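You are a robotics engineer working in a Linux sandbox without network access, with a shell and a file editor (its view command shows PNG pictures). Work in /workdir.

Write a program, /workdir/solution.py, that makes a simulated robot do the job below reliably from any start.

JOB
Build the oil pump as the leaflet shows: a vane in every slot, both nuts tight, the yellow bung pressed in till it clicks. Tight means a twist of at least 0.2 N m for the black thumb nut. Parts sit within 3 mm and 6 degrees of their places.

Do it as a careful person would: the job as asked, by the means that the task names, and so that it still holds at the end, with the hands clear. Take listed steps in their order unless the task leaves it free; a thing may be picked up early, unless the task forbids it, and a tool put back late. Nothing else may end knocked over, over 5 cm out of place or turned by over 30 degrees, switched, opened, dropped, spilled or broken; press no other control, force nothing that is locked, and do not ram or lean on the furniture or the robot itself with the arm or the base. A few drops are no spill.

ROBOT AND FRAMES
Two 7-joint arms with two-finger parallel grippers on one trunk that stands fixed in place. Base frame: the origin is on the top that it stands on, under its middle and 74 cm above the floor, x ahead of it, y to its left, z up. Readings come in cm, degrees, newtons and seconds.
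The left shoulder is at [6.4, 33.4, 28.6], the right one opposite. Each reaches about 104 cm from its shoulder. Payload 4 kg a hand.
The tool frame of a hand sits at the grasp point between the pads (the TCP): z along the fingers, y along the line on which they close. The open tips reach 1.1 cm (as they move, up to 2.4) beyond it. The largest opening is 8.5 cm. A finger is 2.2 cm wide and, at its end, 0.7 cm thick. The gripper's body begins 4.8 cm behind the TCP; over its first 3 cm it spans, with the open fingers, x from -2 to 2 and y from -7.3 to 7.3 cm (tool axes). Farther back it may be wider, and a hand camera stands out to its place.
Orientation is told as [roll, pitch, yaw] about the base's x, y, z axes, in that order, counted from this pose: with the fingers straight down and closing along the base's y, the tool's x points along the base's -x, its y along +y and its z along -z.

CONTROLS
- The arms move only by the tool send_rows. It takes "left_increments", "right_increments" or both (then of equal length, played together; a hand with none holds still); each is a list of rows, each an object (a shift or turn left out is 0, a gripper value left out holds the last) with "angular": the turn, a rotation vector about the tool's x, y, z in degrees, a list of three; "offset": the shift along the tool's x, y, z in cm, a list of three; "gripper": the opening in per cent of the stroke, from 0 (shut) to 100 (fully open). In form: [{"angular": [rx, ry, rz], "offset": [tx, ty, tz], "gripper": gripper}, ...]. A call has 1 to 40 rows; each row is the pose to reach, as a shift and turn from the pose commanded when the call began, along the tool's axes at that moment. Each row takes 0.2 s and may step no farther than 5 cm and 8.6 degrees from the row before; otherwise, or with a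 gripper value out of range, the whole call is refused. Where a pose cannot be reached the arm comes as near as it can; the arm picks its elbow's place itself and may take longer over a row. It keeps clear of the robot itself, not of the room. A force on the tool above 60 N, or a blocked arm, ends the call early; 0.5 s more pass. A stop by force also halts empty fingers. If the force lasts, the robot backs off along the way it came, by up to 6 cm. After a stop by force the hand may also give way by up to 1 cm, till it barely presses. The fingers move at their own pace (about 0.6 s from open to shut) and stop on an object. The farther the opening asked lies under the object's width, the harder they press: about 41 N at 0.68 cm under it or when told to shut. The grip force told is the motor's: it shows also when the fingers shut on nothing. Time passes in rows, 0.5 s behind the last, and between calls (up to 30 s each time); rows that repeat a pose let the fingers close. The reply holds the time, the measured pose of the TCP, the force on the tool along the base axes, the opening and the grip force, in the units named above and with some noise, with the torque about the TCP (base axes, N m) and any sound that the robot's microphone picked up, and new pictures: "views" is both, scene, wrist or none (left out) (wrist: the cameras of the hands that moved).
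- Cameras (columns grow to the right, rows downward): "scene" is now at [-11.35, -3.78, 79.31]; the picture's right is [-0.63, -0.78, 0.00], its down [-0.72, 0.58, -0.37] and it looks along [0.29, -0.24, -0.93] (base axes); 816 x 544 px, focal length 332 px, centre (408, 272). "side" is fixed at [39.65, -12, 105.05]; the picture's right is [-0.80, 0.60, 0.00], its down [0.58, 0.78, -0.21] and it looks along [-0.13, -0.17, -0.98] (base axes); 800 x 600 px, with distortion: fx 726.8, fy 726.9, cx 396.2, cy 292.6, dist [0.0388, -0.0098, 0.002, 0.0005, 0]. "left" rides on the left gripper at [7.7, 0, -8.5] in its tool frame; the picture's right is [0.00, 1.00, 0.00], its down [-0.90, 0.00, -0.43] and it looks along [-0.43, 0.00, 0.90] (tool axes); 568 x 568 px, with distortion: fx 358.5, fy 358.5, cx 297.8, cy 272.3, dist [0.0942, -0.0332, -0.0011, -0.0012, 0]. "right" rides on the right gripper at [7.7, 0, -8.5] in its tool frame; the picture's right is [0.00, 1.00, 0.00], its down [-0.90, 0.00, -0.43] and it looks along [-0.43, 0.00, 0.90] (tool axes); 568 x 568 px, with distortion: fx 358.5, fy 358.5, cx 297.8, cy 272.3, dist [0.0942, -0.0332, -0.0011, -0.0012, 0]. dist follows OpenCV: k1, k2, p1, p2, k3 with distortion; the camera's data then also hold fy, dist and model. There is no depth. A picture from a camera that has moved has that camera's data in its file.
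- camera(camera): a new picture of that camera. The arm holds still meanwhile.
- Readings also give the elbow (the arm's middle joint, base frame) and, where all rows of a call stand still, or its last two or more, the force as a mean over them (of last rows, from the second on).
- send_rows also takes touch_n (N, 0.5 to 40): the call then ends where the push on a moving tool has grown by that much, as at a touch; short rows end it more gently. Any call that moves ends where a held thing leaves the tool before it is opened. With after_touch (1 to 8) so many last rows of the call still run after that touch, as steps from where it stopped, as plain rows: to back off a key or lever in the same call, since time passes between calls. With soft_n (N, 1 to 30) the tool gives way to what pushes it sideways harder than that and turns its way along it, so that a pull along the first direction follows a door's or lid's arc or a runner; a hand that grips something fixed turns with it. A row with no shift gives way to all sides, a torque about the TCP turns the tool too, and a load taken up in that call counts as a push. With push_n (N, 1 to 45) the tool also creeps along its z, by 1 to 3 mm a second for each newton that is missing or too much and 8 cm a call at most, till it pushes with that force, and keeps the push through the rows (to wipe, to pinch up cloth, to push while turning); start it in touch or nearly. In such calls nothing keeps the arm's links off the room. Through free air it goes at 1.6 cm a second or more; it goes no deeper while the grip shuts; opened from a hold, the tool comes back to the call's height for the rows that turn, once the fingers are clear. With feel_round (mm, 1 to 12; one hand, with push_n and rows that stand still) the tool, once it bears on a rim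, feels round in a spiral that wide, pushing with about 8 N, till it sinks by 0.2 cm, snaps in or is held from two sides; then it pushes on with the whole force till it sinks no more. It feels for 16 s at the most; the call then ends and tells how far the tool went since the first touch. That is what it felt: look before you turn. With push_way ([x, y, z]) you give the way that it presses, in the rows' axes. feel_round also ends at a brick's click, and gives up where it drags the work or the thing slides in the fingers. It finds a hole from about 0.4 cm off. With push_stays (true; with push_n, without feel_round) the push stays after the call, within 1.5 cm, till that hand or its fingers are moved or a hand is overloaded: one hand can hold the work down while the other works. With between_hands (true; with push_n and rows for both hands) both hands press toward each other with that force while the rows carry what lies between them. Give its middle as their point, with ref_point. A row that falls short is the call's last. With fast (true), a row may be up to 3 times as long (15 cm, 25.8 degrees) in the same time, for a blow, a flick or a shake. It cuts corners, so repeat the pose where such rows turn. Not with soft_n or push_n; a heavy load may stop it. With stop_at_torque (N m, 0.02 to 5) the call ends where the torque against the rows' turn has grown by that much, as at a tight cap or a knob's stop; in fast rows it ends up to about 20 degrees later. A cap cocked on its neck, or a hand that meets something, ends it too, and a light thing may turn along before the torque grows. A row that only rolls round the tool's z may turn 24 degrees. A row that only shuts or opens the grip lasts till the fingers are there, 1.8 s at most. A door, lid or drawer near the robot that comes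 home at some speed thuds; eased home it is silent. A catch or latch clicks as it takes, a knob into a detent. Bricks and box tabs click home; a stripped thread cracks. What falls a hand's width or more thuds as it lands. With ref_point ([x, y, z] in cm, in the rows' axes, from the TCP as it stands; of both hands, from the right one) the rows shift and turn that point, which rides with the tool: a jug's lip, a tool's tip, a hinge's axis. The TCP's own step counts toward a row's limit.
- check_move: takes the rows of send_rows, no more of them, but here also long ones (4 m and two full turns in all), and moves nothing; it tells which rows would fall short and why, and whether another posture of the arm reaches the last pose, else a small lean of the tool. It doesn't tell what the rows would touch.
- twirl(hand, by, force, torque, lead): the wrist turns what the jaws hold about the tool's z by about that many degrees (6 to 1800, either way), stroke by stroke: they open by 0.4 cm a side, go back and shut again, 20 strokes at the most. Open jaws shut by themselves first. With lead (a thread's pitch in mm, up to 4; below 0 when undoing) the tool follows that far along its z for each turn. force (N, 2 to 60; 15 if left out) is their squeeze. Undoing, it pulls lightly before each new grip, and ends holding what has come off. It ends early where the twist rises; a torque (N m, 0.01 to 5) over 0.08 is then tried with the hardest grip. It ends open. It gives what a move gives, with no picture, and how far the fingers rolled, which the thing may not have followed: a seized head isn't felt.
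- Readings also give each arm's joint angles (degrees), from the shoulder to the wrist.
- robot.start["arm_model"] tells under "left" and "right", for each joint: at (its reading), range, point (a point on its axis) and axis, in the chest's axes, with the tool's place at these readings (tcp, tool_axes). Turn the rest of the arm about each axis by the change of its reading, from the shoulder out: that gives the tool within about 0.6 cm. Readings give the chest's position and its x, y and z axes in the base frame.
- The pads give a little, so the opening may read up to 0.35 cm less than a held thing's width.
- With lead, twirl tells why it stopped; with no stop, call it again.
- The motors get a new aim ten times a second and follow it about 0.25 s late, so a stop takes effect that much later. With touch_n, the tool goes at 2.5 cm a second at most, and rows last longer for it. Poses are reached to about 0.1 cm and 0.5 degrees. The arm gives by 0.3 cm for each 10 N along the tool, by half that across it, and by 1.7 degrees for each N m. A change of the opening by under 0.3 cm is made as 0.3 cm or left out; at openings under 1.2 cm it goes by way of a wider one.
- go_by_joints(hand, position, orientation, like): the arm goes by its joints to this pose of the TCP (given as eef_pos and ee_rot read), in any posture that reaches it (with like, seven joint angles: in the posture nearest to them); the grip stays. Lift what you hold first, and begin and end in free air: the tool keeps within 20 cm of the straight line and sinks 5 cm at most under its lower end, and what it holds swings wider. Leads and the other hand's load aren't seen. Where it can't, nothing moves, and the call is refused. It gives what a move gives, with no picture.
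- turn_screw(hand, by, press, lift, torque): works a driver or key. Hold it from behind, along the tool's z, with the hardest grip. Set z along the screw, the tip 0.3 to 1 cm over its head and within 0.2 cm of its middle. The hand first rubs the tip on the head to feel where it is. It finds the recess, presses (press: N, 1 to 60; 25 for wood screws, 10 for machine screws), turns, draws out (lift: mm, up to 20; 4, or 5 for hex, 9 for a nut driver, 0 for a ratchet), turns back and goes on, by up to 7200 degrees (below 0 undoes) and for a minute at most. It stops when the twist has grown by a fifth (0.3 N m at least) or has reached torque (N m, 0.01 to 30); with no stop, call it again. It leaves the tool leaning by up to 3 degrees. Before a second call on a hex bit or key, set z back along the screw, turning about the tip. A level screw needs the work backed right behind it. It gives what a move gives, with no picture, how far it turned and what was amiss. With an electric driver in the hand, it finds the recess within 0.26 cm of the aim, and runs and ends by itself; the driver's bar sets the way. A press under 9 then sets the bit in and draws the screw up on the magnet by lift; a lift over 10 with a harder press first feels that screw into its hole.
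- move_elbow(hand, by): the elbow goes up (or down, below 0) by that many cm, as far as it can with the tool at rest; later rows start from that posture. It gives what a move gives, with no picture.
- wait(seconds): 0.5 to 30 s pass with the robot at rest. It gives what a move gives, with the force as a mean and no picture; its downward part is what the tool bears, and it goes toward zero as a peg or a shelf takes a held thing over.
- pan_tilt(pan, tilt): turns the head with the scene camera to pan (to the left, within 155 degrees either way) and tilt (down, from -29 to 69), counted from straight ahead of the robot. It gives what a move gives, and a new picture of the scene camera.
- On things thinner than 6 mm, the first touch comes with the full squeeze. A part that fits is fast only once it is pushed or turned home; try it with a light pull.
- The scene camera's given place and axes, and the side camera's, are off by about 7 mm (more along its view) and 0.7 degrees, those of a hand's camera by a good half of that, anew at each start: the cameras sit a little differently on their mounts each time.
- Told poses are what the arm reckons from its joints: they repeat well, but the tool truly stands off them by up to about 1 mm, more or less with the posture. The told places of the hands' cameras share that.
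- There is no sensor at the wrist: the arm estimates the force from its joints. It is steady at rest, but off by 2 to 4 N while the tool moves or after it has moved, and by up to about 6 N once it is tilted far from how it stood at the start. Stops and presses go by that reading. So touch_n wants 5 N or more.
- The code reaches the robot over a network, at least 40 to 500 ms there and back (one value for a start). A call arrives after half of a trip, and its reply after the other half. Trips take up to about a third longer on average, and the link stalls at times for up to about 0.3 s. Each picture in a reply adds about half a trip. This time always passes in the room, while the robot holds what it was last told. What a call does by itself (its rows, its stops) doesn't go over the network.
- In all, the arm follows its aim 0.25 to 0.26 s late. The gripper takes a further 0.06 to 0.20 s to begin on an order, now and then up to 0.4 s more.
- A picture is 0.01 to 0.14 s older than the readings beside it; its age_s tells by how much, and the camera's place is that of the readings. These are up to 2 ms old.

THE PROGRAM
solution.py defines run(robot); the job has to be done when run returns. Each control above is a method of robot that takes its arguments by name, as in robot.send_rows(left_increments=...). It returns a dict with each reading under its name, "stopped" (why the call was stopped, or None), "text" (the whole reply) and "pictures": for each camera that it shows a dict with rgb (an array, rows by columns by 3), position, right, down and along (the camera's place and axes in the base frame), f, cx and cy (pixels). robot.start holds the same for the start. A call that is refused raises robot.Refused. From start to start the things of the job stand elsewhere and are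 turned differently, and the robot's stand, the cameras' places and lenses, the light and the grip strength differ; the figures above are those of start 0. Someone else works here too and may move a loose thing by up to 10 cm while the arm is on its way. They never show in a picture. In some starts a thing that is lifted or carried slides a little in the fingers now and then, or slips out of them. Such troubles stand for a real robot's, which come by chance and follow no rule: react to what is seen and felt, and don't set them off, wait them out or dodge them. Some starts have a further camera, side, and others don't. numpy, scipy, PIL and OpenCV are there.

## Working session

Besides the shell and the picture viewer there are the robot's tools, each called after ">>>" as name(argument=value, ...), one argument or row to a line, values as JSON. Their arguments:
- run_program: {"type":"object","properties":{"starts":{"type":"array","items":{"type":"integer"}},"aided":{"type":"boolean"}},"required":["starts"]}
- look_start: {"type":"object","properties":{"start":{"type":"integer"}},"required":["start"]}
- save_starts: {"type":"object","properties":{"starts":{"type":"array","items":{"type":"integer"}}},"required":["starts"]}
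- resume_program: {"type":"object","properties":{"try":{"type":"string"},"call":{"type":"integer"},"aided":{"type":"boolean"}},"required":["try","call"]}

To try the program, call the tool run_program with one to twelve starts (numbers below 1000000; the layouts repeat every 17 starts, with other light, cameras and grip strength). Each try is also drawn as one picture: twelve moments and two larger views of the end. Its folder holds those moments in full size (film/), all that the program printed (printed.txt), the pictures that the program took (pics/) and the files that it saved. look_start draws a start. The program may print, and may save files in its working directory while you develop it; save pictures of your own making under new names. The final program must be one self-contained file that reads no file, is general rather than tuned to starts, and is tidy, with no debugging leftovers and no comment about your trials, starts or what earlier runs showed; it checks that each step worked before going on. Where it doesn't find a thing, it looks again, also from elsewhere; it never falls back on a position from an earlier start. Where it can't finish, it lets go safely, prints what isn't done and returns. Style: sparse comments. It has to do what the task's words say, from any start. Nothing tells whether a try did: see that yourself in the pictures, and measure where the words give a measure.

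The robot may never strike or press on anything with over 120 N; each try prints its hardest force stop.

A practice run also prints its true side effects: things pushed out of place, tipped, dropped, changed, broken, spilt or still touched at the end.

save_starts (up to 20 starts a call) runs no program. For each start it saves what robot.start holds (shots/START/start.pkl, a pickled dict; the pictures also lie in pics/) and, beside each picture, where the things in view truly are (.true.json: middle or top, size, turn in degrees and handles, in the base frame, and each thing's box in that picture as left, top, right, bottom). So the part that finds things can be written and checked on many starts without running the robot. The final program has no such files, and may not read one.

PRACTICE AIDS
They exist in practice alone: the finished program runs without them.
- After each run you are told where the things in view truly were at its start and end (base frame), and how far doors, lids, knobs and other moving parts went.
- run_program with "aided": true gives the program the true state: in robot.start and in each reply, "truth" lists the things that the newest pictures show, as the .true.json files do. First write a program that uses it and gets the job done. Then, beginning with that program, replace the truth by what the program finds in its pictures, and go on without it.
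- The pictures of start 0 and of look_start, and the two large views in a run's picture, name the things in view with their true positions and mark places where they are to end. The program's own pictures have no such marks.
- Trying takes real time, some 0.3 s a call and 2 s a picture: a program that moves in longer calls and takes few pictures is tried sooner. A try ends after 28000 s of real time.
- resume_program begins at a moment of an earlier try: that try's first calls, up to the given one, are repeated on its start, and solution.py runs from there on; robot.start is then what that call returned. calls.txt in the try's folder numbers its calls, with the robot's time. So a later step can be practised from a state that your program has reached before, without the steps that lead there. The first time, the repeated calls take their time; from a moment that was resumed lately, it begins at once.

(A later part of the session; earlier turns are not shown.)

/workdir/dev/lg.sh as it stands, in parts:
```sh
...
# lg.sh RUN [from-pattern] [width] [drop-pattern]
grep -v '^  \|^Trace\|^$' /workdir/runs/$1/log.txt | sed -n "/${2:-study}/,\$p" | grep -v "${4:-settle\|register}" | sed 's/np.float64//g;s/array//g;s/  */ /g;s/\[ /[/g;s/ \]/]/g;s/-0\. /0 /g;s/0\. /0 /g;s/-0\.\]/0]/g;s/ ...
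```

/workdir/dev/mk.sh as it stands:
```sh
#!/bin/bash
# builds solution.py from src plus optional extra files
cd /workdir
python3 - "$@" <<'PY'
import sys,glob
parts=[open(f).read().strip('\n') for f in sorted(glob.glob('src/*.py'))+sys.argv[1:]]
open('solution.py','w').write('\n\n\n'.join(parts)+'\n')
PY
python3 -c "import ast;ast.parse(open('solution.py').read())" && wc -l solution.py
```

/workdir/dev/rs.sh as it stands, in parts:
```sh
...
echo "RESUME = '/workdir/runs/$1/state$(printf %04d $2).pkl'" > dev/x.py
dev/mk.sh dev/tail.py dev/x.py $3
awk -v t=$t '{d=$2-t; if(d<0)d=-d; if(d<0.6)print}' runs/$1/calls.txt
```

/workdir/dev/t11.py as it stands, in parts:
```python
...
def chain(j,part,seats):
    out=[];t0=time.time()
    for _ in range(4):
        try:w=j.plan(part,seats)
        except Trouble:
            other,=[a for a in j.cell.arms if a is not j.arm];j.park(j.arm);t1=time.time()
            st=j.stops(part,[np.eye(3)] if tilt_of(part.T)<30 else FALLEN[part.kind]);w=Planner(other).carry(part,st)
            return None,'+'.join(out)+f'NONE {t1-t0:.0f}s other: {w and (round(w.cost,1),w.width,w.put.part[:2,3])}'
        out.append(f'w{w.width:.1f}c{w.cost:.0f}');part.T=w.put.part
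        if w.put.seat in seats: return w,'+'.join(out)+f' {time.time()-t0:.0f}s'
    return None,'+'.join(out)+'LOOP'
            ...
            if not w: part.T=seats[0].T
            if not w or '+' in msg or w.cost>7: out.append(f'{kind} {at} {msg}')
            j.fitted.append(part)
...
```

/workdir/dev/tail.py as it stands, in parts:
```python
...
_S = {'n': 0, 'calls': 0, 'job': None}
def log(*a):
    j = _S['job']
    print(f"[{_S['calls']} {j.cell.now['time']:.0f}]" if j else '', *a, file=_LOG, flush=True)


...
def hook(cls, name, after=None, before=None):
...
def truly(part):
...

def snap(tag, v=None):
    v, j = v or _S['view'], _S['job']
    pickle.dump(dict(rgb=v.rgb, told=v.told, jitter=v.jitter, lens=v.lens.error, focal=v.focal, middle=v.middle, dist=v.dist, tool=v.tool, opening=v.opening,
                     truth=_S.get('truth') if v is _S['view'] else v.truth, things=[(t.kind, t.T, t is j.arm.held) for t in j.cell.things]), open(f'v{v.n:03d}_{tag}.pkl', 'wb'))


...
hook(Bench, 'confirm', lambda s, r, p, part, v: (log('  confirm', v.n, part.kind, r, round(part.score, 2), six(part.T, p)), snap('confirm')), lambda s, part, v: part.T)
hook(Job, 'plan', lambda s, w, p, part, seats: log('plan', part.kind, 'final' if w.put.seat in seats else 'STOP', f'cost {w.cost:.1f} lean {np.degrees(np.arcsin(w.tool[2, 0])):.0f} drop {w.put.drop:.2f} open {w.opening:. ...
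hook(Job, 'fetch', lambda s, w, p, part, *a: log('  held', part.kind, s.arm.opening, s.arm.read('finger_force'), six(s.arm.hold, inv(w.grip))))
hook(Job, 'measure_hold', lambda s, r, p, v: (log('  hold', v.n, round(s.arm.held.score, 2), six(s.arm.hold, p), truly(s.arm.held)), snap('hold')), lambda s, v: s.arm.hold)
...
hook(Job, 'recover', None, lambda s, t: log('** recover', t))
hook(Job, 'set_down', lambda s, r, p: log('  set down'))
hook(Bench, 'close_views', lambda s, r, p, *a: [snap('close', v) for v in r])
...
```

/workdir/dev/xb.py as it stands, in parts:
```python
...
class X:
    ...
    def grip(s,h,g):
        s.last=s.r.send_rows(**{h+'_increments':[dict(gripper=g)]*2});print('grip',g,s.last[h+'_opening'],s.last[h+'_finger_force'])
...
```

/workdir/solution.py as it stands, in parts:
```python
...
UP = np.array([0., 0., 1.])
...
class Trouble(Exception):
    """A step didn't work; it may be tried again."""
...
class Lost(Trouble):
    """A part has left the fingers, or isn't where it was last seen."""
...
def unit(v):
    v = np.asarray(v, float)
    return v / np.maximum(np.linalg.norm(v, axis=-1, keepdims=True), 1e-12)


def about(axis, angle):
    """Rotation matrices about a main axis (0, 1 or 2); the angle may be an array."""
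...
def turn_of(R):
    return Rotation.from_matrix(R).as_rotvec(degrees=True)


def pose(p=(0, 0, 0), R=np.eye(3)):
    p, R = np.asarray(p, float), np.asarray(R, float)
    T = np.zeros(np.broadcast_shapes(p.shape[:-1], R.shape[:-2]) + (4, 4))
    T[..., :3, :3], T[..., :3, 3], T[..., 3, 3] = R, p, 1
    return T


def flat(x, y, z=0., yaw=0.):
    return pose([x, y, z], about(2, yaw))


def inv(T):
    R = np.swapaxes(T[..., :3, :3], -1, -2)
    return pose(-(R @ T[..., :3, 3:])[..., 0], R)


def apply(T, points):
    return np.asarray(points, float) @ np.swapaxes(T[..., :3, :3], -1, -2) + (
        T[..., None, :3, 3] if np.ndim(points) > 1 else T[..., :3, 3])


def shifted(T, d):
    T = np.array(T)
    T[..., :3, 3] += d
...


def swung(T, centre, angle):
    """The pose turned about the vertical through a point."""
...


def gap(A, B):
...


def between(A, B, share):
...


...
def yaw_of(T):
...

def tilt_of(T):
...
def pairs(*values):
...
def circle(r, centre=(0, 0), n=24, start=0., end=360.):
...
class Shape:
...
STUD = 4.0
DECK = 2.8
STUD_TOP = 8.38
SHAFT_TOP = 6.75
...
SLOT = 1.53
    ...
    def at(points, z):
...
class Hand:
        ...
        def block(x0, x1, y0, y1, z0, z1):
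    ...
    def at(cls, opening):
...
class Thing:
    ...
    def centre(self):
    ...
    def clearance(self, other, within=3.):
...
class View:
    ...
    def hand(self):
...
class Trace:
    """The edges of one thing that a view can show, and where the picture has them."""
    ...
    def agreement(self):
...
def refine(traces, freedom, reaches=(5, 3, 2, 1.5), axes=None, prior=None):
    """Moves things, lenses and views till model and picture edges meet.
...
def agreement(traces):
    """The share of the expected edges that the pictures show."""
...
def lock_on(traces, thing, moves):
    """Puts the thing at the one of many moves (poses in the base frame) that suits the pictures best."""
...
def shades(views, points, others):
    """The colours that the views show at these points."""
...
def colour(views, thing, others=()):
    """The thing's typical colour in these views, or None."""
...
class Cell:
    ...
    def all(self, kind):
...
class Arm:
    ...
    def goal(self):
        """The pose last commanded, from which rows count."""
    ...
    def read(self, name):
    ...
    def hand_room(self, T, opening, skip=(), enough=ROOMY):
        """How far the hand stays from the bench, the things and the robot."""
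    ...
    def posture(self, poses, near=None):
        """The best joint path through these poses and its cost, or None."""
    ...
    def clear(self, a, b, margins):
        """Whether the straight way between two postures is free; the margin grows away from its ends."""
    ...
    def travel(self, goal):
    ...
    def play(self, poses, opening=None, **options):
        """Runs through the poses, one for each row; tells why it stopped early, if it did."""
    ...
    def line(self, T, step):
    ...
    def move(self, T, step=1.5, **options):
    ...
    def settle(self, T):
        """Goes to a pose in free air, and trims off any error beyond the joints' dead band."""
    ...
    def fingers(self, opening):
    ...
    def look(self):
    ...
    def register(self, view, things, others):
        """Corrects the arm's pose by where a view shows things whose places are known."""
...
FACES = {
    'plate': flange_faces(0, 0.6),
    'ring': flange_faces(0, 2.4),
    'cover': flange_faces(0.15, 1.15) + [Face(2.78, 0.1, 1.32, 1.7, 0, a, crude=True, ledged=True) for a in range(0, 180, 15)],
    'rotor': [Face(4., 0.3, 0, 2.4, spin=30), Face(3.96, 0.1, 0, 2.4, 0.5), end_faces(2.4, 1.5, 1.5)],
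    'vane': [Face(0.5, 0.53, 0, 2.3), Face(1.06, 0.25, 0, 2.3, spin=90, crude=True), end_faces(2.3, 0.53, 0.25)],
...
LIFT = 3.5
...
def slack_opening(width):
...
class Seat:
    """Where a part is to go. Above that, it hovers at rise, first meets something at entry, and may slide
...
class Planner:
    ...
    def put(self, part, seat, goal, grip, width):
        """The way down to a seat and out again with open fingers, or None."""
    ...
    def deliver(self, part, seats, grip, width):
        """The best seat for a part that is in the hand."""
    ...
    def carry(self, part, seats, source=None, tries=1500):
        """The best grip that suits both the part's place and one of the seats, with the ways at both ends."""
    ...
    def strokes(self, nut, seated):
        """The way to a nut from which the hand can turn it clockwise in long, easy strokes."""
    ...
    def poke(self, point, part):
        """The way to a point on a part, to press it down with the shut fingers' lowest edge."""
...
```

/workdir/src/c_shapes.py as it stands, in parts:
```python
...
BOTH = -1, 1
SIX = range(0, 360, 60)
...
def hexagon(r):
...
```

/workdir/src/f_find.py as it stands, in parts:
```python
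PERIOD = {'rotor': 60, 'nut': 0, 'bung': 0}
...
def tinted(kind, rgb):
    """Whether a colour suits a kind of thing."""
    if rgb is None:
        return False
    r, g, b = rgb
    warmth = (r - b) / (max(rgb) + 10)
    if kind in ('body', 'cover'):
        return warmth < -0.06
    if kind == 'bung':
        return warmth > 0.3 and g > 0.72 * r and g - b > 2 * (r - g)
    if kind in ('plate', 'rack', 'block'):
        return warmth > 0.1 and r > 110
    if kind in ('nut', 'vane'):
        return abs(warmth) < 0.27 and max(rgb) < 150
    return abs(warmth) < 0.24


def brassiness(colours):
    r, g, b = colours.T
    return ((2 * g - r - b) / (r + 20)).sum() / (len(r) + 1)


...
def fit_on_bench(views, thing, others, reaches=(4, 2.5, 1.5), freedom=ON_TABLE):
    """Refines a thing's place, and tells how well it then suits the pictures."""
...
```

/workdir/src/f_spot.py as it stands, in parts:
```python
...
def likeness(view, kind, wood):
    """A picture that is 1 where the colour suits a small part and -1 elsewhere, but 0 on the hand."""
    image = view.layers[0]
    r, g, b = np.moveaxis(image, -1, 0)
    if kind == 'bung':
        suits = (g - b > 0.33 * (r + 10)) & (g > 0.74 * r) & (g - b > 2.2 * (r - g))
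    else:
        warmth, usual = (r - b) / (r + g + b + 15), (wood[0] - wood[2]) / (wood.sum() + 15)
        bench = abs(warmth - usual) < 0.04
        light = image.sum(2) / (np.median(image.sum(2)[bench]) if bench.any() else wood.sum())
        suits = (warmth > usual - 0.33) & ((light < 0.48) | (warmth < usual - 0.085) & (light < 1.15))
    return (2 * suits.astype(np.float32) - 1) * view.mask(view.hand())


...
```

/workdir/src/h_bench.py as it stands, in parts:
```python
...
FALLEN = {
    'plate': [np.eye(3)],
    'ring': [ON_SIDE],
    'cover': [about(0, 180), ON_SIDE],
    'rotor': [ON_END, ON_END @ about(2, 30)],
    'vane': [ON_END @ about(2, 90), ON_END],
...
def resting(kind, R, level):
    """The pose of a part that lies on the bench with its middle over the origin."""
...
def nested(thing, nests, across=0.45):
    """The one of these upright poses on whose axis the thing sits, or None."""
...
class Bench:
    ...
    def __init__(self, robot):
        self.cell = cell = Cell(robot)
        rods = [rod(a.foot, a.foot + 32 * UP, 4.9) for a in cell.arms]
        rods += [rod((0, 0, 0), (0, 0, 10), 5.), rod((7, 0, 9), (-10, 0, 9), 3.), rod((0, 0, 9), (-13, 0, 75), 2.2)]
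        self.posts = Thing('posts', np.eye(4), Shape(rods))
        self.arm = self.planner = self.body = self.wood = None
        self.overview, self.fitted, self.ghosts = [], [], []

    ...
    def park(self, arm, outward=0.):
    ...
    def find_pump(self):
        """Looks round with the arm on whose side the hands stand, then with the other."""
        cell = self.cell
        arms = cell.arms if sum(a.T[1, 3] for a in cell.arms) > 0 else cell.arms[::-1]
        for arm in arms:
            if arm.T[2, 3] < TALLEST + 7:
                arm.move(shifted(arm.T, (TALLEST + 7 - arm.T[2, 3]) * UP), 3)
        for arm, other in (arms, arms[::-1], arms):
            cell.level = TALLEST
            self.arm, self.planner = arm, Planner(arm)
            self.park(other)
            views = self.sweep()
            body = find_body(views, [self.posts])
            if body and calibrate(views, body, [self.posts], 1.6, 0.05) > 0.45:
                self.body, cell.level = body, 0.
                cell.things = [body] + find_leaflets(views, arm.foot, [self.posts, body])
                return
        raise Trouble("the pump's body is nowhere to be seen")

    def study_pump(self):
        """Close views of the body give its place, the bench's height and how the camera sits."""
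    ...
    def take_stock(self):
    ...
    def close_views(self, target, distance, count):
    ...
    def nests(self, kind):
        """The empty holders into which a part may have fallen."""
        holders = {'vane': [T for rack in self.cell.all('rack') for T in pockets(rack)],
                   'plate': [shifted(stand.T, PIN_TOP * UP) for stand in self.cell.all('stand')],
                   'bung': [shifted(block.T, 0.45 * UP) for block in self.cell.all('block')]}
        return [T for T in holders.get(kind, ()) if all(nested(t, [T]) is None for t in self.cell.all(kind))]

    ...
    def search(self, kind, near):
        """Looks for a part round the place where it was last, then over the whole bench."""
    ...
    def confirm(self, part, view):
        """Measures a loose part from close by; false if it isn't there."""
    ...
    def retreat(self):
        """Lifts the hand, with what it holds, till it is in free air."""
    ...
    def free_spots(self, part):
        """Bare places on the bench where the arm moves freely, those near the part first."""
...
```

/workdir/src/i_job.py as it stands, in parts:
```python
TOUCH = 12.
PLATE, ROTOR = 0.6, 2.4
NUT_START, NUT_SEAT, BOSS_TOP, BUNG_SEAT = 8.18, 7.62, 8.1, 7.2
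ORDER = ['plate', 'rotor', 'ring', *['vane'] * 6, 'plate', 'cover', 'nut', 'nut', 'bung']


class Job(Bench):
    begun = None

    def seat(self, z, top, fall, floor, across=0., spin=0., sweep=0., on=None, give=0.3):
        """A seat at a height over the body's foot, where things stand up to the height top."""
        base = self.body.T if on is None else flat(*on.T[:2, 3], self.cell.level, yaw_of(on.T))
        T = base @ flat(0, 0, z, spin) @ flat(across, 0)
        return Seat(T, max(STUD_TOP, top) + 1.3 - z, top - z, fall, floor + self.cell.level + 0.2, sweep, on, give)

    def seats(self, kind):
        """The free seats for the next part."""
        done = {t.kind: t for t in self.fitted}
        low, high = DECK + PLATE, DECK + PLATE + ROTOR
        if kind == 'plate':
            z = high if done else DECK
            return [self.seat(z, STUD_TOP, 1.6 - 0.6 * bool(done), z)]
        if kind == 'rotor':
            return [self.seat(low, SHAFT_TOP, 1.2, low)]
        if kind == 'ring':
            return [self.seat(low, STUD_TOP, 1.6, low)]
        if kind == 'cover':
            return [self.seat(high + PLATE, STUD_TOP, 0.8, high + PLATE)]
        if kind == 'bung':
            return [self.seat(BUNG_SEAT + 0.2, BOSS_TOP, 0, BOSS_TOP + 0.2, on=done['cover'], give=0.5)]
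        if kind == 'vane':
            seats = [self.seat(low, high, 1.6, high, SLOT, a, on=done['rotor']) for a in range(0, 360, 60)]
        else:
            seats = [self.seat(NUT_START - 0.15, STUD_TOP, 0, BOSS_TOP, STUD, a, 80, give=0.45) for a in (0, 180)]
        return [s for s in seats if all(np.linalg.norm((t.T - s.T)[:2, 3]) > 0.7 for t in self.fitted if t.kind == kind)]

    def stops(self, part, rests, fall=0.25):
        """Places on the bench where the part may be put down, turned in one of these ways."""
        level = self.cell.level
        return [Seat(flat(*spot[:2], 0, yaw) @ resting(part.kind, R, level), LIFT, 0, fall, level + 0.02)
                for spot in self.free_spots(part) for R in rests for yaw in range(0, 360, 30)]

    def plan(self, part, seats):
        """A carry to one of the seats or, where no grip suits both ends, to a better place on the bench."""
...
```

```bash
cd /workdir; cat > dev/ed.py <<'E'
def sub(p,*prs):
    s=open(p).read()
    for a,b in prs:
        assert s.count(a)==1,(p,a[:60],s.count(a))
        s=s.replace(a,b)
    open(p,'w').write(s)
def cut(p,a,b,new):
    s=open(p).read();i=s.index(a);j=s.index(b,i) if b else len(s)
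    open(p,'w').write(s[:i]+new+s[j:])
E
python3 - <<'E'
exec(open('dev/ed.py').read())
sub('src/h_bench.py',("""for stand in self.cell.all('stand')],
                   'bung': [shifted(block.T, 0.45 * UP) for block in self.cell.all('block')]}""","""for stand in self.cell.all('stand')]}"""),
("""        self.arm = self.planner = self.body = self.wood = None""","""        self.main = self.arm = self.planner = self.body = self.wood = None"""),
("""self.body, cell.level = body, 0.""","""self.main, self.body, cell.level = arm, body, 0."""))
open('src/i_job.py','w').write('''TOUCH = 12.
PLATE, ROTOR = 0.6, 2.4
NUT_START, NUT_SEAT, BOSS_TOP, BUNG_SEAT = 8.18, 7.62, 8.1, 7.2


class Handler(Bench):
    """Takes parts, carries them and puts them down."""

    def stops(self, part, rests, fall=0.25):
        """Places on the bench where the part may be put down, turned in one of these ways."""
        level = self.cell.level
        return [Seat(flat(*spot[:2], 0, yaw) @ resting(part.kind, R, level), LIFT, 0, fall, level + 0.02)
                for spot in self.free_spots(part) for R in rests for yaw in range(0, 360, 30)]

    def detour(self, planner, part, seats):
        """A carry to a place on the bench from which the work can go on, or None."""
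        upright = self.stops(part, [np.eye(3)])
        for stops, onward in ((upright, seats), (self.stops(part, FALLEN[part.kind]), upright)):
            for _ in range(10):
                way = stops and planner.carry(part, stops)
                if not way:
                    break
                if onward and self.planner.carry(part, onward, way.put.part, 600):
                    return way
                stops = [s for s in stops if gap(s.T, way.put.part)[0] > 4 or gap(s.T, way.put.part)[1] > 40]
        return None

    def plan(self, part, seats):
        return self.planner.carry(part, seats) or self.detour(self.planner, part, seats)

    def press(self, part, way, depth, force, shift=0 * UP):
        """Presses on a part with the shut fingers, and may draw it along."""
        arm = self.arm
        arm.travel(way.q)
        if self.body.clearance(part) < 3:
            arm.register(arm.look(), [self.body] + [t for t in self.fitted if t is not part], self.others())
        arm.fingers(0)
        arm.move(shifted(way.tool, 0.5 * UP), 1., touch_n=20.)
        arm.move(shifted(way.tool, -depth * UP), 0.1, touch_n=force)
        if shift.any():
            arm.move(shifted(arm.goal, shift), 0.4, touch_n=25.)
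        arm.move(shifted(arm.goal, LIFT * UP), 0.7)
        arm.fingers(5)

    def drag(self, part):
        """Draws a part that is hemmed in toward the open; false if there is no way."""
        others, top = self.others(part), apply(part.T, part.shape.corners)[:, 2].max()

        def room(shift):
            moved = Thing(part.kind, shifted(part.T, shift))
            return min([moved.clearance(t, 4) for t in others] + [np.linalg.norm(moved.centre - self.arm.foot) / 6])

        least = min(room(0 * UP), 0) - 0.1
        shifts = [s for r in (2.5, 4.5, 7) for s in at(circle(r, n=24), 0) if all(room(s * k / 8) > least for k in range(1, 9))]
        for shift in sorted(shifts, key=lambda s: np.linalg.norm(s) / 5 - room(s))[:12]:
            way = room(shift) > room(0 * UP) + 0.3 and self.planner.poke(np.array([*part.centre[:2], top]), part, shift)
            if way:
                self.press(part, way, 0.3, 20., shift)
                part.T = shifted(part.T, shift)
                return True
        return False

    def relay(self, part, seats):
        """Has the other arm bring a part within easy reach; false if it can't."""
        helper, = [arm for arm in self.cell.arms if arm is not self.main]
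        self.park(self.main, 55)
        way = self.detour(Planner(helper), part, seats)
        if way:
            self.arm = helper
            helper.fingers(way.opening)
            helper.travel(way.q)
            self.grasp(part, way, np.eye(4))
            self.put_down(way.put)
            self.dismiss()
        return bool(way)

    def dismiss(self):
        self.park(self.arm)
        self.arm = self.main

    def grasp(self, part, way, change):
        """Takes a part that lies by this change off the place for which the way was planned, and lifts it."""
        arm, tool, path = self.arm, change @ way.tool, change @ way.path
        arm.move(path[0], opening=way.opening)
        arm.fingers(way.opening)
        stopped = arm.play(np.vstack([arm.line(path[2], 0.45), between(path[2], tool, np.arange(1, 5) / 4)]), touch_n=TOUCH)
        if stopped and gap(arm.T, tool)[0] > 0.25:
            stopped = arm.move(tool, 0.2, touch_n=TOUCH) and gap(arm.T, tool)[0] > 0.25
        else:
            stopped = False
        if not stopped:
            arm.fingers(0)
        if stopped or not -0.5 < arm.opening - way.width < 0.25 or arm.opening < 0.12:
            arm.fingers(way.opening)
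            arm.move(path[0])
            self.planner.shunned.append(way.tool)
            part.misses += 1
            raise Lost(part, "couldn't be gripped")
        arm.held, arm.width, arm.hold = part, way.width, self.squared(inv(arm.T) @ change @ way.part, way.grip)
        arm.play(np.vstack([arm.line(path[2], 0.35), path[1::-1]]))
        if arm.room(arm.q) < 0:
            self.retreat()

    def fetch(self, part, seats):
        """Takes the part; gives the way to a seat, or to a place on the bench where it can be gripped anew."""
        arm = self.arm
        for _ in range(7):
            way = self.plan(part, seats)
            if not way:
                hemmed = min(part.clearance(t) for t in self.others(part)) < 1
                self.sighted(part)
                if not (hemmed and self.drag(part) or self.relay(part, seats) or self.drag(part)):
                    break
                self.sighted(part)
                continue
            wide = max([w for w in (6.5, 5., 3.5) if arm.hand_room(way.hover, w) > 0.8] + [way.opening])
            if arm.opening > wide + 0.5 and arm.hand_room(way.hover, arm.opening) < 1.2 or arm.opening < wide - 0.5:
                arm.fingers(wide)
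            self.planner.shunned.append(way.tool)
            arm.travel(way.q)
            self.planner.shunned.pop()
            before = part.T
            if not self.confirm(part, arm.look()):
                raise Lost(part, "isn't where it was")
            if gap(part.T, before)[0] < 0.5 and gap(part.T, before)[1] < 4:
                self.grasp(part, way, part.T @ inv(before))
                return way.put
        self.planner.shunned.clear()
        raise Trouble(f'no way to grip the {part.kind}')

    def sighted(self, part):
        if not self.confirm(part, self.close_views(part.centre, 17, 1)[0]):
            raise Lost(part, "isn't where it was")

    @staticmethod
    def squared(hold, grip):
        """The pads centre a part and turn it flat against themselves."""
        ideal = inv(grip)
        angle = turn_of(hold[:3, :3] @ ideal[:3, :3].T)[1]
        return pose(hold[:3, 3] * (1, 0, 1), about(1, angle) @ ideal[:3, :3])

    def measure_hold(self, view):
        """Measures how the part lies between the pads, even after a slide; a wide one shows their middle."""
        arm, part, others = self.arm, self.arm.held, self.others()
        axes, expected = view.tool[:3, :3], part.T
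        wide = part.kind in ('plate', 'ring')
        roll = 0.4 if wide or part.kind == 'cover' else 1
        freedom = (0.1, 0.05, 0.1, 0.05, 0.4, 0.05) if part.kind == 'vane' else (0.25, 0.1, 0.25, roll, 3, roll)
        refine([Trace(view, part, others)], {part: freedom}, (4, 2.5, 1.5), axes)
        part.score, kept = agreement([Trace(view, part, others)]), part.T
        if part.kind != 'vane':
            x, z, angle = pairs(*[np.arange(-0.9, 0.91, 0.075)] * 2, np.arange(-9, 10, 3))
            frame = pose(apply(expected, part.shape.centre), axes)
            part.T = expected
            lock_on([Trace(view, part, others)], part, frame @ pose(np.c_[x, 0 * x, z], about(1, angle)) @ inv(frame))
            refine([Trace(view, part, others)], {part: (0.4, 0.1, 0.4, roll, 6, roll)}, (4, 2.5, 1.5), axes)
            slid = agreement([Trace(view, part, others)])
            part.score, part.T = (slid, part.T) if slid > part.score + 0.12 else (part.score, kept)
        arm.hold = inv(view.tool) @ part.T
        if wide and part.score > 0.5:
            aside = np.clip(apply(arm.hold, part.shape.centre)[1], -0.15, 0.15)
            arm.lens.error[0] -= aside
            arm.hold[1, 3] -= aside
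            part.T = view.tool @ arm.hold

    def lower(self, way):
        """Slides the held part down onto its seat; tells how far above the planned depth it stopped."""
        arm, seat = self.arm, way.seat
        tool = way.part @ inv(arm.hold)
        arm.settle(shifted(tool, (seat.entry + (0.25 if seat.entry else 0.9)) * UP))
        heights = [*np.arange(seat.entry + 0.75, seat.entry - 0.6, -0.1), *np.arange(seat.entry - 0.7, way.drop, -0.2)]
        short = np.inf
        for _ in range(4):
            left = [h for h in heights if way.drop + 0.02 < h < arm.goal[2, 3] - tool[2, 3] - 0.02] + [way.drop]
            stopped = arm.play(pose(np.outer(left, UP)) @ tool, touch_n=TOUCH)
            before, short = short, arm.T[2, 3] - tool[2, 3] - way.drop
            if not stopped or short < seat.give or short > before - 0.15:
                break
        return short

    def release(self, way):
        arm = self.arm
        part, arm.held = arm.held, None
        part.T, part.askew = way.part, False
        arm.fingers(slack_opening(arm.width))
        up = way.hover[2, 3] - arm.T[2, 3]
        arm.play([shifted(arm.goal, h * UP) for h in (0.3, 0.7, *np.linspace(1.3, max(up, 1.5), int(up) + 1))])

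    def put_down(self, way):
        self.arm.travel(way.q)
        if self.arm is self.main:
            self.measure_hold(self.arm.look())
        self.lower(way)
        self.release(way)

    def set_down(self):
        """Puts the held part on a bare place of the bench."""
        arm = self.arm
        for fall in (0.25, 1.5):
            for rests in ([np.eye(3)], FALLEN[arm.held.kind]):
                stops = self.stops(arm.held, rests, fall)
                way = stops and Planner(arm).deliver(arm.held, stops, inv(arm.hold), arm.width)
                if way:
                    return self.put_down(way)
        raise Trouble(f'no place to put the {arm.held.kind} down')
''')
open('src/j_job.py','w').write('''ORDER = ['plate', 'rotor', 'ring', *['vane'] * 6, 'plate', 'cover', 'nut', 'nut', 'bung']


class Job(Handler):
    def seat(self, z, top, fall, floor, across=0., spin=0., sweep=0., on=None, give=0.3):
        """A seat at a height over the body's foot, where things stand up to the height top."""
        base = self.body.T if on is None else flat(*on.T[:2, 3], self.cell.level, yaw_of(on.T))
        T = base @ flat(0, 0, z, spin) @ flat(across, 0)
        return Seat(T, max(STUD_TOP, top) + 1.3 - z, top - z, fall, floor + self.cell.level + 0.2, sweep, on, give)

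    def seats(self, kind):
        """The free seats for the next part."""
        done = {t.kind: t for t in self.fitted}
        low, high = DECK + PLATE, DECK + PLATE + ROTOR
        if kind == 'plate':
            z = high if done else DECK
            return [self.seat(z, STUD_TOP, 1.6 - 0.6 * bool(done), z)]
        if kind == 'rotor':
            return [self.seat(low, SHAFT_TOP, 1.2, low)]
        if kind == 'ring':
            return [self.seat(low, STUD_TOP, 1.6, low)]
        if kind == 'cover':
            return [self.seat(high + PLATE, STUD_TOP, 0.8, high + PLATE)]
        if kind == 'bung':
            return [self.seat(BUNG_SEAT + 0.2, BOSS_TOP, 0, BOSS_TOP + 0.2, on=done['cover'], give=0.5)]
        if kind == 'vane':
            seats = [self.seat(low, high, 1.6, high, SLOT, a, on=done['rotor']) for a in SIX]
        else:
            seats = [self.seat(NUT_START - 0.15, STUD_TOP, 0, BOSS_TOP, STUD, a, 80, give=0.45) for a in (0, 180)]
        return [s for s in seats if all(np.linalg.norm((t.T - s.T)[:2, 3]) > 0.7 for t in self.fitted if t.kind == kind)]

    def nests(self, kind):
        seats = [s.T for s in self.seats(kind)] if kind == ORDER[len(self.fitted)] else []
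        return super().nests(kind) + seats

    def fit(self, part):
        """Brings a part to a free seat and lowers it; gives the way, with the part still in the hand."""
        arm, seats = self.arm, self.seats(part.kind)
        for _ in range(5):
            way = self.fetch(part, seats)
            if way.seat in seats:
                break
            self.put_down(way)
        else:
            raise Trouble(f'the {part.kind} could not be brought into a good grip')
        arm.travel(way.q)
        for _ in range(2 if part.kind == 'vane' else 3):
            arm.move(shifted(way.part @ inv(arm.hold), (way.seat.entry + 0.7) * UP), 0.5, touch_n=20.)
            view = arm.look()
            self.measure_hold(view)
            arm.register(view, [self.body] + self.fitted, self.others())
            if way.seat.on:
                before = way.seat.on.T
                fit_on_bench([view], way.seat.on, self.others(), (2.5, 1.5), (0.05, 0.05, 0.005, 0.01, 0.01, 3))
                way.part = way.seat.on.T @ inv(before) @ way.part
            if self.lower(way) < way.seat.give:
                return way
        raise Trouble(f"the {part.kind} doesn't slide into place")

    def shows(self, part, view):
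        """Whether a view shows the part on the pump; if so, its place is measured."""
        self.arm.register(view, [self.body] + [t for t in self.fitted if t is not part], self.others())
        if part.kind == 'vane':
            return self.slot_filled(part, view)
        lock_on([Trace(view, part, self.others())], part, pose(np.outer(np.arange(-0.3, 1.01, 0.05), UP)))
        spin = 2 if PERIOD.get(part.kind, 1) else 0.01
        part.score = fit_on_bench([view], part, self.others(), (2.5, 1.5), (0.06, 0.06, 0.3, 0.5, 0.5, spin))
        return part.score > 0.3 and tinted(part.kind, colour([view], part, self.others()))

    def slot_filled(self, vane, view):
        """An empty slot shows the bronze plate below; a vane is as grey as the rotor, but darker."""
        rotor, = self.cell.all('rotor')
        slot = shades([view], apply(vane.T, at(np.c_[np.arange(-3, 4) / 10, np.zeros(7)], 2.35)), [self.body])
        steel = shades([view], apply(rotor.T, at(hexagon(1.5), ROTOR)), [self.body])
        return (len(slot) > 3 and len(steel) > 1 and np.mean(warmth(slot) < np.median(warmth(steel)) + 0.06) > 0.7
                and np.median(slot) < 0.8 * np.median(steel))

    def sight(self, part):
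        """Looks at a part on the pump from where the hand is, and from elsewhere if that doesn't show it."""
        place = part.T
        if self.shows(part, self.arm.look()):
            return
        self.retreat()
        for view in self.close_views(part.centre, 17, 2):
            part.T = place
            if self.shows(part, view):
                return
        part.T = place
        raise Lost(part, "isn't on its seat")

    def push(self, part, points, height, force):
        ways = [self.planner.poke(apply(part.T, point), part) for point in points]
        if not any(ways):
            raise Trouble(f'no room to press the {part.kind}')
        for way in filter(None, ways):
            self.press(part, way, height + 0.03 * force, force)

    def stack(self, part):
        self.release(self.fit(part))
        self.arm.fingers(max(self.arm.opening, 5))

    def bed(self, part):
        """Makes sure that a part lies all the way down."""
        seat = min(self.seats(part.kind), key=lambda s: np.linalg.norm(s.T[:3, 3] - part.centre))
        for last in (False, True):
            self.sight(part)
            height = part.T[2, 3] - seat.T[2, 3]
            if height < 0.25:
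                return
            if not last:
                across, top = (1.5, ROTOR) if part.kind == 'rotor' else (2.9, part.shape.spots[0, 2])
                self.push(part, [(0, 1.5, top)] if part.kind == 'rotor' else [(s * across, 0, top) for s in BOTH], height, 15.)
                part.T = shifted(part.T, -height * UP)
        part.askew, part.T = True, shifted(part.T, 0 * UP)
        raise Trouble(f'the {part.kind} hangs above its seat')

    def start_nut(self, nut):
        """Sets a nut on a stud and turns it till a light pull shows that the thread has it."""
        arm = self.arm
        way = self.fit(nut)
        pressed, axis = arm.goal, way.part[:3, 3]
        arm.play([swung(pressed, axis, -a) for a in np.linspace(0, way.seat.sweep, 14)[1:]])
        before = arm.T
        arm.move(shifted(arm.goal, (before[2, 3] - arm.goal[2, 3] + 0.3) * UP), 0.15)
        if arm.T[2, 3] - before[2, 3] > 0.17:
            raise Trouble("the nut didn't take the thread")
        arm.move(before, 0.15)
        way.part = flat(*axis[:2], self.cell.level + NUT_START)
        self.release(way)

    def stroke(self, turns, slack):
        """Turns the nut in the hardest grip, then opens and goes back."""
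        arm = self.arm
        stopped = arm.play(turns, 0)
        if not stopped or 'left the' in stopped:
            reached = np.argmin([gap(T, arm.goal)[1] for T in turns])
            stopped = arm.play([turns[reached], *turns[reached::-1]] if stopped else turns[::-1], slack)
        if stopped:
            raise Trouble(f'the hand was stopped at the nut: {stopped}')

    def tighten(self, nut):
        """Turns the nut in strokes till it sinks no more and the pads slip on it in their hardest grip."""
        arm, width = self.arm, FACES['nut'][0].width
        seat = flat(*nut.T[:2, 3], self.cell.level + NUT_SEAT)
        way = self.planner.strokes(nut, shifted(seat, 0.1 * UP))
        arm.fingers(width + 1.4)
        self.planner.shunned.append(way.tool)
        arm.travel(way.q)
        self.sight(nut)
        tool = shifted(way.tool, (nut.T - seat)[:3, 3] * (1, 1, 0))
        if gap(arm.T, way.hover)[0] > 1 or arm.move(tool, 0.5, touch_n=TOUCH):
            raise Trouble("the fingers can't get round the nut")
        self.planner.shunned.pop()
        turns = [swung(tool, nut.T[:3, 3], -a) for a in np.linspace(0, way.sweep, int(way.sweep / 8) + 2)]
        heights = []
        for _ in range(12):
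            arm.fingers(width + 1.4)
            if not self.shows(nut, arm.look()):
                raise Trouble('the nut is hard to see')
            heights.append(nut.T[2, 3] - seat[2, 3])
            if len(heights) > 2 and heights[-3] - heights[-1] < 0.16:
                if heights[-1] < 0.26:
                    arm.move(shifted(tool, LIFT * UP), 0.7)
                    return
                if heights[-1] > 0.5:
                    nut.askew = True
                    break
            for _ in range(round(450 / way.sweep)):
                self.stroke(turns, width + 0.8)
        raise Trouble("the nut doesn't run down")

    def set_bung(self, bung):
        """Sets the bung in its hole and pushes it on while the pads keep it straight."""
        way = self.fit(bung)
        self.cell.clicks = 0
        self.arm.move(shifted(self.arm.goal, -0.9 * UP), 0.1, touch_n=22.)
        self.release(way)
        self.arm.fingers(5)

    def press_home(self, bung):
        for force in (30., 40., 40., None):
            self.sight(bung)
            height = bung.T[2, 3] - self.cell.level - BUNG_SEAT
            if height < (0.5 if self.cell.clicks else 0.15):
                return
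            if force:
                self.cell.clicks = 0
                self.push(bung, [(0, 0, 2)], height, force)
        bung.askew = True
        raise Trouble("the bung doesn't click home")

    def survey(self):
        self.find_pump()
        self.take_stock()
        self.study_pump()

    def add(self, kind):
        """Fits one part; any that lies on the pump is taken first."""
        loose = sorted(self.loose(kind), key=lambda t: self.body.clearance(t) > 2.9)
        part = loose[0] if loose else self.search(kind, self.last_seen.get(kind, self.body.centre))
        place, finish = {'nut': (self.start_nut, self.tighten),
                         'bung': (self.set_bung, self.press_home)}.get(kind, (self.stack, self.bed))
        seat = nested(part, [s.T for s in self.seats(kind)])
        if part.askew or seat is None or part.bottom - seat[2, 3] > 0.9:
            place(part)
        elif kind not in ('nut', 'bung'):
            part.T = seat
        finish(part)
        self.fitted.append(part)
        self.planner.shunned.clear()

    def recover(self, trouble):
        """Gets the hands free, and finds a part that has been lost."""
        if isinstance(trouble, Lost):
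            self.cell.things.remove(trouble.part)
            self.last_seen[trouble.part.kind] = trouble.part.centre
        self.retreat()
        if self.arm.held:
            self.set_down()
        if self.arm is not self.main:
            self.dismiss()
        if isinstance(trouble, Lost):
            lost = trouble.part
            if lost.misses > 2:
                self.ghosts.append(lost.centre)
            found = self.search(lost.kind, lost.centre)
            found.misses = lost.misses * (np.linalg.norm(found.centre - lost.centre) < 1)

    def assemble(self):
        trouble, patience = None, PATIENCE
        while len(self.fitted) < len(ORDER):
            try:
                if trouble:
                    self.recover(trouble)
                self.add(ORDER[len(self.fitted)])
                trouble, patience = None, PATIENCE
            except Trouble as new:
                trouble, patience = new, patience - (5 if isinstance(new, Missing) else 1)
                if patience <= 0:
                    raise

    def leave(self):
        """Lets go of anything that is held, and takes the hands away from the work."""
        with contextlib.suppress(Trouble):
            self.retreat()
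            if self.arm.held:
                self.set_down()
        with contextlib.suppress(Trouble):
            self.park(self.arm)


def run(robot):
    job = Job(robot)
    try:
        job.survey()
        job.assemble()
    except Trouble as trouble:
        print(f"Not done: {', '.join(ORDER[len(job.fitted):])} ({trouble}).")
    if job.body:
        job.leave()
''')
sub('src/j_job.py',("ORDER = ['plate'","PATIENCE = 14\nORDER = ['plate'"),("        part.askew, part.T = True, shifted(part.T, 0 * UP)\n","        part.askew = True\n"),
("""                across, top = (1.5, ROTOR) if part.kind == 'rotor' else (2.9, part.shape.spots[0, 2])
                self.push(part, [(0, 1.5, top)] if part.kind == 'rotor' else [(s * across, 0, top) for s in BOTH], height, 15.)
""","""                self.push(part, part.shape.spots[[0, 3]], height, 15.)
"""))
sub('src/h_bench.py',("self.overview, self.fitted, self.ghosts = [], [], []","self.overview, self.fitted, self.ghosts, self.last_seen = [], [], [], {}"))
sub('src/f_find.py',("def brassiness(colours):","""def warmth(colours):
    return (colours[..., 0] - colours[..., 2]) / (colours.sum(-1) + 15)


def brassiness(colours):"""),("""    warmth = (r - b) / (max(rgb) + 10)
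    if kind in ('body', 'cover'):
        return warmth < -0.06
    if kind == 'bung':
        return warmth > 0.3 and""","""    red = (r - b) / (max(rgb) + 10)
    if kind in ('body', 'cover'):
        return red < -0.06
    if kind == 'bung':
        return red > 0.3 and"""),("return warmth > 0.1 and r > 110","return red > 0.1 and r > 110"),("return abs(warmth) < 0.27","return abs(red) < 0.27"),("return abs(warmth) < 0.24","return abs(red) < 0.24"))
sub('src/f_spot.py',("""        warmth, usual = (r - b) / (r + g + b + 15), (wood[0] - wood[2]) / (wood.sum() + 15)
        bench = abs(warmth - usual) < 0.04
""","""        warmer = warmth(image) - warmth(wood)
        bench = abs(warmer) < 0.04
"""),("(warmth > usual - 0.33) & ((light < 0.48) | (warmth < usual - 0.085) & (light < 1.15))","(warmer > -0.33) & ((light < 0.48) | (warmer < -0.085) & (light < 1.15))"))
sub('dev/tail.py',("hook(Job, 'plan', lambda s, w, p, part, seats: log('plan', part.kind,","hook(Job, 'plan', lambda s, w, p, part, seats: log('plan NONE', part.kind, part.centre, round(tilt_of(part.T))) if not w else log('plan', part.kind,"),
("hook(Job, 'fetch', lambda s, w, p, part, *a: log(","hook(Job, 'grasp', lambda s, r, p, part, w, *a: log("),
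("hook(Job, 'set_down',","""hook(Job, 'drag', lambda s, r, p, *a: log('  drag', r))
hook(Job, 'relay', lambda s, r, p, *a: log('  relay', r))
hook(Bench, 'suspects', lambda s, r, p, v, kind, place, *a: log('  suspects', [x.n for x in v], place[:2].round(), [(t.centre.round(1), round(tilt_of(t.T)), round(t.score, 2)) for t in r[:3]], f'cpu {time.process_time() - p:.0f}', alltrue(kind)), lambda *a: time.process_time())
hook(Bench, 'search', lambda s, r, p, *a: log('  found', r.kind, r.centre, round(tilt_of(r.T)), round(r.score, 2), truly(r)))
hook(Job, 'set_down',"""),
("def snap(","""def alltrue(kind):
    t = _S.get('truth')
    t = [x for x in (t['things'] if isinstance(t, dict) else t) if kind in x['name']] if t else []
    return [(x['centre'], x.get('tilt')) for x in t if all(np.linalg.norm(x['centre'] - k.centre) > .7 for k in _S['job'].cell.all(kind))]


def snap("""))
E
cat > dev/chaos.py <<'E'
# test harness: lets parts fall on the way, to exercise the recovery
_grasp = Job.grasp
_rng = None


def _chaotic(self, part, way, change):
    global _rng
    _grasp(self, part, way, change)
    _rng = _rng or np.random.default_rng(int(abs(self.body.T[0, 3] * 1e6)) % 9973)
    dropped = _S.setdefault('dropped', {})
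    key = len(self.fitted)
    if dropped.get(key, 0) < 1 and _rng.uniform() < CHAOS.get(part.kind, 0):
        dropped[key] = dropped.get(key, 0) + 1
        arm = self.arm
        to = unit((self.body.centre - part.centre) * (1, 1, 0)) * _rng.uniform(0, 6) + _rng.normal(0, 1.2, 3) * (1, 1, 0) + _rng.uniform(0, 4) * UP
        T = shifted(arm.goal, to)
        if arm.posture([T]) and arm.hand_room(T, arm.width + 2) > 1:
            arm.move(shifted(arm.goal, to * 0.6), 1.)
            arm.held = None
            arm.play(between(arm.goal, T, np.arange(1, 4) / 3), arm.width + 1.5)
        else:
            arm.held = None
            arm.fingers(arm.width + 1.5)
        part.T = arm.T @ arm.hold
        log('   CHAOS', part.kind, part.centre)
        raise Lost(part, 'chaos')


Job.grasp = _chaotic
CHAOS = dict(plate=.6, rotor=.8, ring=.8, vane=.5, cover=.8, nut=.6, bung=.8)
E
dev/mk.sh; python3 -m pyflakes solution.py 2>&1 | head; sed -i 's/try:w=j.plan(part,seats)/try:\n            w=j.plan(part,seats)\n            if not w: raise Trouble()/' dev/t11.py; sed -i 's/st=j.stops(part,\[np.eye(3)\] if tilt_of(part.T)<30 else FALLEN\[part.kind\]);w=Planner(other).carry(part,st)/w=j.detour(Planner(other),part,seats)/; s/j.park(j.arm);t1/j.park(j.arm,55);t1/' dev/t11.py; (python3 dev/t11.py L 0 1 6 16 > /tmp/l1.txt 2>&1 &  python3 dev/t11.py D vane 30 6 > /tmp/l2.txt 2>&1; wait); cat /tmp/l1.txt /tmp/l2.txt | sed 's/np.float64//;s/array//;s/vane \[[^;]*w0.5c[78] [0-9]*s; //g' | cut -c1-200
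```

```text
2353 solution.py
python3.13: No module named pyflakes
Traceback (most recent call last):
  File "/workdir/dev/t11.py", line 33, in <module>
    part=j.loose(kind)[0];at=part.T[:2,3].copy();seats=j.seats(kind);w,msg=chain(j,part,seats)
                                                                           ~~~~~^^^^^^^^^^^^^^
  File "/workdir/dev/t11.py", line 13, in chain
    w=j.plan(part,seats)
  File "/tmp/_all.py", line 1903, in plan
    return self.planner.carry(part, seats) or self.detour(self.planner, part, seats)
                                              ~~~~~~~~~~~^^^^^^^^^^^^^^^^^^^^^^^^^^^
  File "/tmp/_all.py", line 1891, in detour
    upright = self.stops(part, [np.eye(3)])
  File "/tmp/_all.py", line 1887, in stops
    for spot in self.free_spots(part) for R in rests for yaw in range(0, 360, 30)]
                ~~~~~~~~~~~~~~~^^^^^^
  File "/tmp/_all.py", line 1860, in free_spots
    disc = at(np.vstack([circle(r, n=14) for r in np.linspace(0.8, radius, 5)]), 0.05)
TypeError: 'numpy.nd' object is not callable
6 [18.7 42.5] tilt 90 h 1.1 body 0.2 foot 16 NONE 2s other: None
6 [11.5 47.2] tilt 90 h 1.1 unions 0.4 foot 15 NONE 1s other: None
failed 2 of 30
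```

```bash
cd /workdir; sed -i 's/;at=part.T/;at_=part.T/;s/{kind} {at} /{kind} {at_} /' dev/t11.py; python3 dev/t11.py L 0 1 6 16 2>&1 | sed 's/np.float64//;s/array//;s/vane \[[^;]*w0.5c[78] [0-9]*s; //g' | cut -c1-200; dev/mk.sh dev/tail.py dev/chaos.py
```

```text
0 bung [-4.9 -6.4] NONE 5s other: ((8.0), 2.0, ([9.8, 2.8]))
1 cover [  8.6 -45.1] w2.8c11+w5.4c4 3s
6 cover [ 9.1 43.1] w6.8c10+w5.4c2 2s
16 cover [  5.3 -16.6] w6.8c5+w5.4c6 2s; bung [ 27.  -13.1] w2.0c7+w2.0c5 4s
2546 solution.py
```

>>> run_program(
  starts=[0,3],
  aided=true,
)

```text
start 0: the program ran to its end; ended at 344 s after 101 calls; force stops 0; side effects: none; picture: runs/022_start0/film.png
truly, at the start (base frame, cm): port plate middle [20.0, -62.5, 2.2], turned 90.0 degrees; port plate middle [11.0, -62.5, 2.2], turned 90.0 degrees; pump rotor middle [9.7, -47.2, 1.2], turned -123.0 degrees; cam ring middle [27.0, -44.1, 1.2], turned -123.0 degrees; pump vane middle [18.5, -15.2, 1.8], turned -180.0 degrees; pump vane middle [18.5, -11.0, 1.8], turned -180.0 degrees; pump vane middle [18.5, -6.8, 1.8], turned -180.0 degrees; pump vane middle [11.0, -15.2, 1.8], turned -180.0 degrees; pump vane middle [11.0, -11.0, 1.8], turned -180.0 degrees; pump vane middle [11.0, -6.8, 1.8], turned -180.0 degrees; pump cover middle [27.4, -23.8, 0.9], turned -55.0 degrees; black thumb nut middle [15.6, -23.2, 0.8], turned -143.0 degrees; black thumb nut middle [30.3, -34.8, 0.8], turned -137.0 degrees; priming bung middle [-4.9, -6.4, 1.0], turned -148.0 degrees
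truly, at the end (base frame, cm): port plate middle [20.0, -62.5, 2.2], turned 90.0 degrees; port plate middle [7.7, -61.0, 1.3], turned 83.0 degrees; pump rotor middle [9.7, -47.2, 1.2], turned -123.0 degrees; cam ring middle [27.0, -44.1, 1.2], turned -123.0 degrees; pump vane middle [18.5, -15.2, 1.8], turned -180.0 degrees; pump vane middle [18.5, -11.0, 1.8], turned -180.0 degrees; pump vane middle [18.5, -6.8, 1.8], turned -180.0 degrees; pump vane middle [11.0, -15.2, 1.8], turned -180.0 degrees; pump vane middle [11.0, -11.0, 1.8], turned -180.0 degrees; pump vane middle [11.0, -6.8, 1.8], turned -180.0 degrees; pump cover middle [27.4, -23.8, 0.9], turned -55.0 degrees; black thumb nut middle [15.6, -23.2, 0.8], turned -143.0 degrees; black thumb nut middle [30.3, -34.8, 0.8], turned -137.0 degrees; priming bung middle [-4.9, -6.4, 1.0], turned -148.0 degrees; spares box right side middle [30.9, 33.3, 0.2], turned to 0.0 degrees (shut 90.0, open 0.0); spares box right front ear middle [30.9, 23.2, 0.2], turned to -0.0 degrees (shut 90.0, open 0.0)
truly, parts that move: spares box right side turns from 90 (shut) to 0 (open) degrees: 0 at the start, 0 to 0 on the way, 0 at the end; spares box right front ear turns from 90 (shut) to 0 (open) degrees: -0 at the start, -0 to -0 on the way, -0 at the end; spares box inner wall turns from 90 (shut) to 0 (open) degrees: 0 at the start, 0 to 0 on the way, 0 at the end
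Not done: plate, rotor, ring, vane, vane, vane, vane, vane, vane, plate, cover, nut, nut, bung (no way to grip the plate).

start 3: the program ran to its end; ended at 1987 s after 813 calls; force stops 0; side effects: none; picture: runs/022_start3/film.png
truly, at the start (base frame, cm): port plate middle [15.0, 77.5, 2.2], turned -90.0 degrees; port plate middle [24.0, 77.5, 2.2], turned -90.0 degrees; pump rotor middle [6.9, 44.1, 1.2], turned 118.0 degrees; cam ring middle [3.8, 69.3, 1.2], turned 104.0 degrees; pump vane middle [16.5, 30.2, 1.8], turned 0.0 degrees; pump vane middle [16.5, 26.0, 1.8], turned 0.0 degrees; pump vane middle [16.5, 21.8, 1.8], turned 0.0 degrees; pump vane middle [24.0, 30.2, 1.8], turned 0.0 degrees; pump vane middle [24.0, 26.0, 1.8], turned 0.0 degrees; pump vane middle [24.0, 21.8, 1.8], turned 0.0 degrees; pump cover middle [19.7, 13.3, 0.9], turned 77.0 degrees; black thumb nut middle [16.7, 63.5, 0.8], turned -114.0 degrees; black thumb nut middle [33.3, 29.9, 0.8], turned 135.0 degrees; priming bung middle [13.4, 27.1, 1.0], turned -116.0 degrees; pen pot middle [52.0, 13.0, 4.9], turned -90.0 degrees; pump leaflet middle [40.7, 60.6, 13.3], turned -96.0 degrees
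truly, at the end (base frame, cm): port plate middle [18.6, 51.0, 3.1], turned 90.0 degrees; port plate middle [24.0, 77.5, 2.2], turned -90.0 degrees; pump rotor middle [18.5, 51.0, 4.6], turned 149.0 degrees; cam ring middle [18.6, 51.0, 4.6], turned -90.0 degrees; pump vane middle [17.3, 51.7, 4.6], turned 150.0 degrees; pump vane middle [19.9, 50.2, 4.6], turned -29.0 degrees; pump vane middle [18.5, 52.6, 4.6], turned 90.0 degrees; pump vane middle [19.9, 51.8, 4.6], turned 30.0 degrees; pump vane middle [18.5, 49.3, 4.6], turned 91.0 degrees; pump vane middle [31.2, 21.1, 0.6], turned 175.0 degrees; pump cover middle [19.7, 13.3, 0.9], turned 77.0 degrees; black thumb nut middle [16.7, 63.5, 0.8], turned -114.0 degrees; black thumb nut middle [33.3, 29.9, 0.8], turned 135.0 degrees; priming bung middle [13.4, 27.1, 1.0], turned -116.0 degrees; box leaflet middle [45.1, -25.1, 13.3], turned -91.0 degrees; pump leaflet middle [40.7, 60.6, 13.3], turned -96.0 degrees
truly, parts that move: spares box left side turns from 90 (shut) to 0 (open) degrees: 0 at the start, 0 to 0 on the way, 0 at the end; spares box inner wall turns from 90 (shut) to 0 (open) degrees: 0 at the start, 0 to 0 on the way, 0 at the end; spares box wall top turns from 90 (shut) to 0 (open) degrees: -0 at the start, -0 to -0 on the way, -0 at the end; spares box right front ear turns from 90 (shut) to 0 (open) degrees: -0 at the start, -0 to -0 on the way, -0 at the end; spares box left front ear turns from 90 (shut) to 0 (open) degrees: -0 at the start, -0 to -0 on the way, -0 at the end
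Not done: vane, plate, cover, nut, nut, bung (no vane is to be seen).
```

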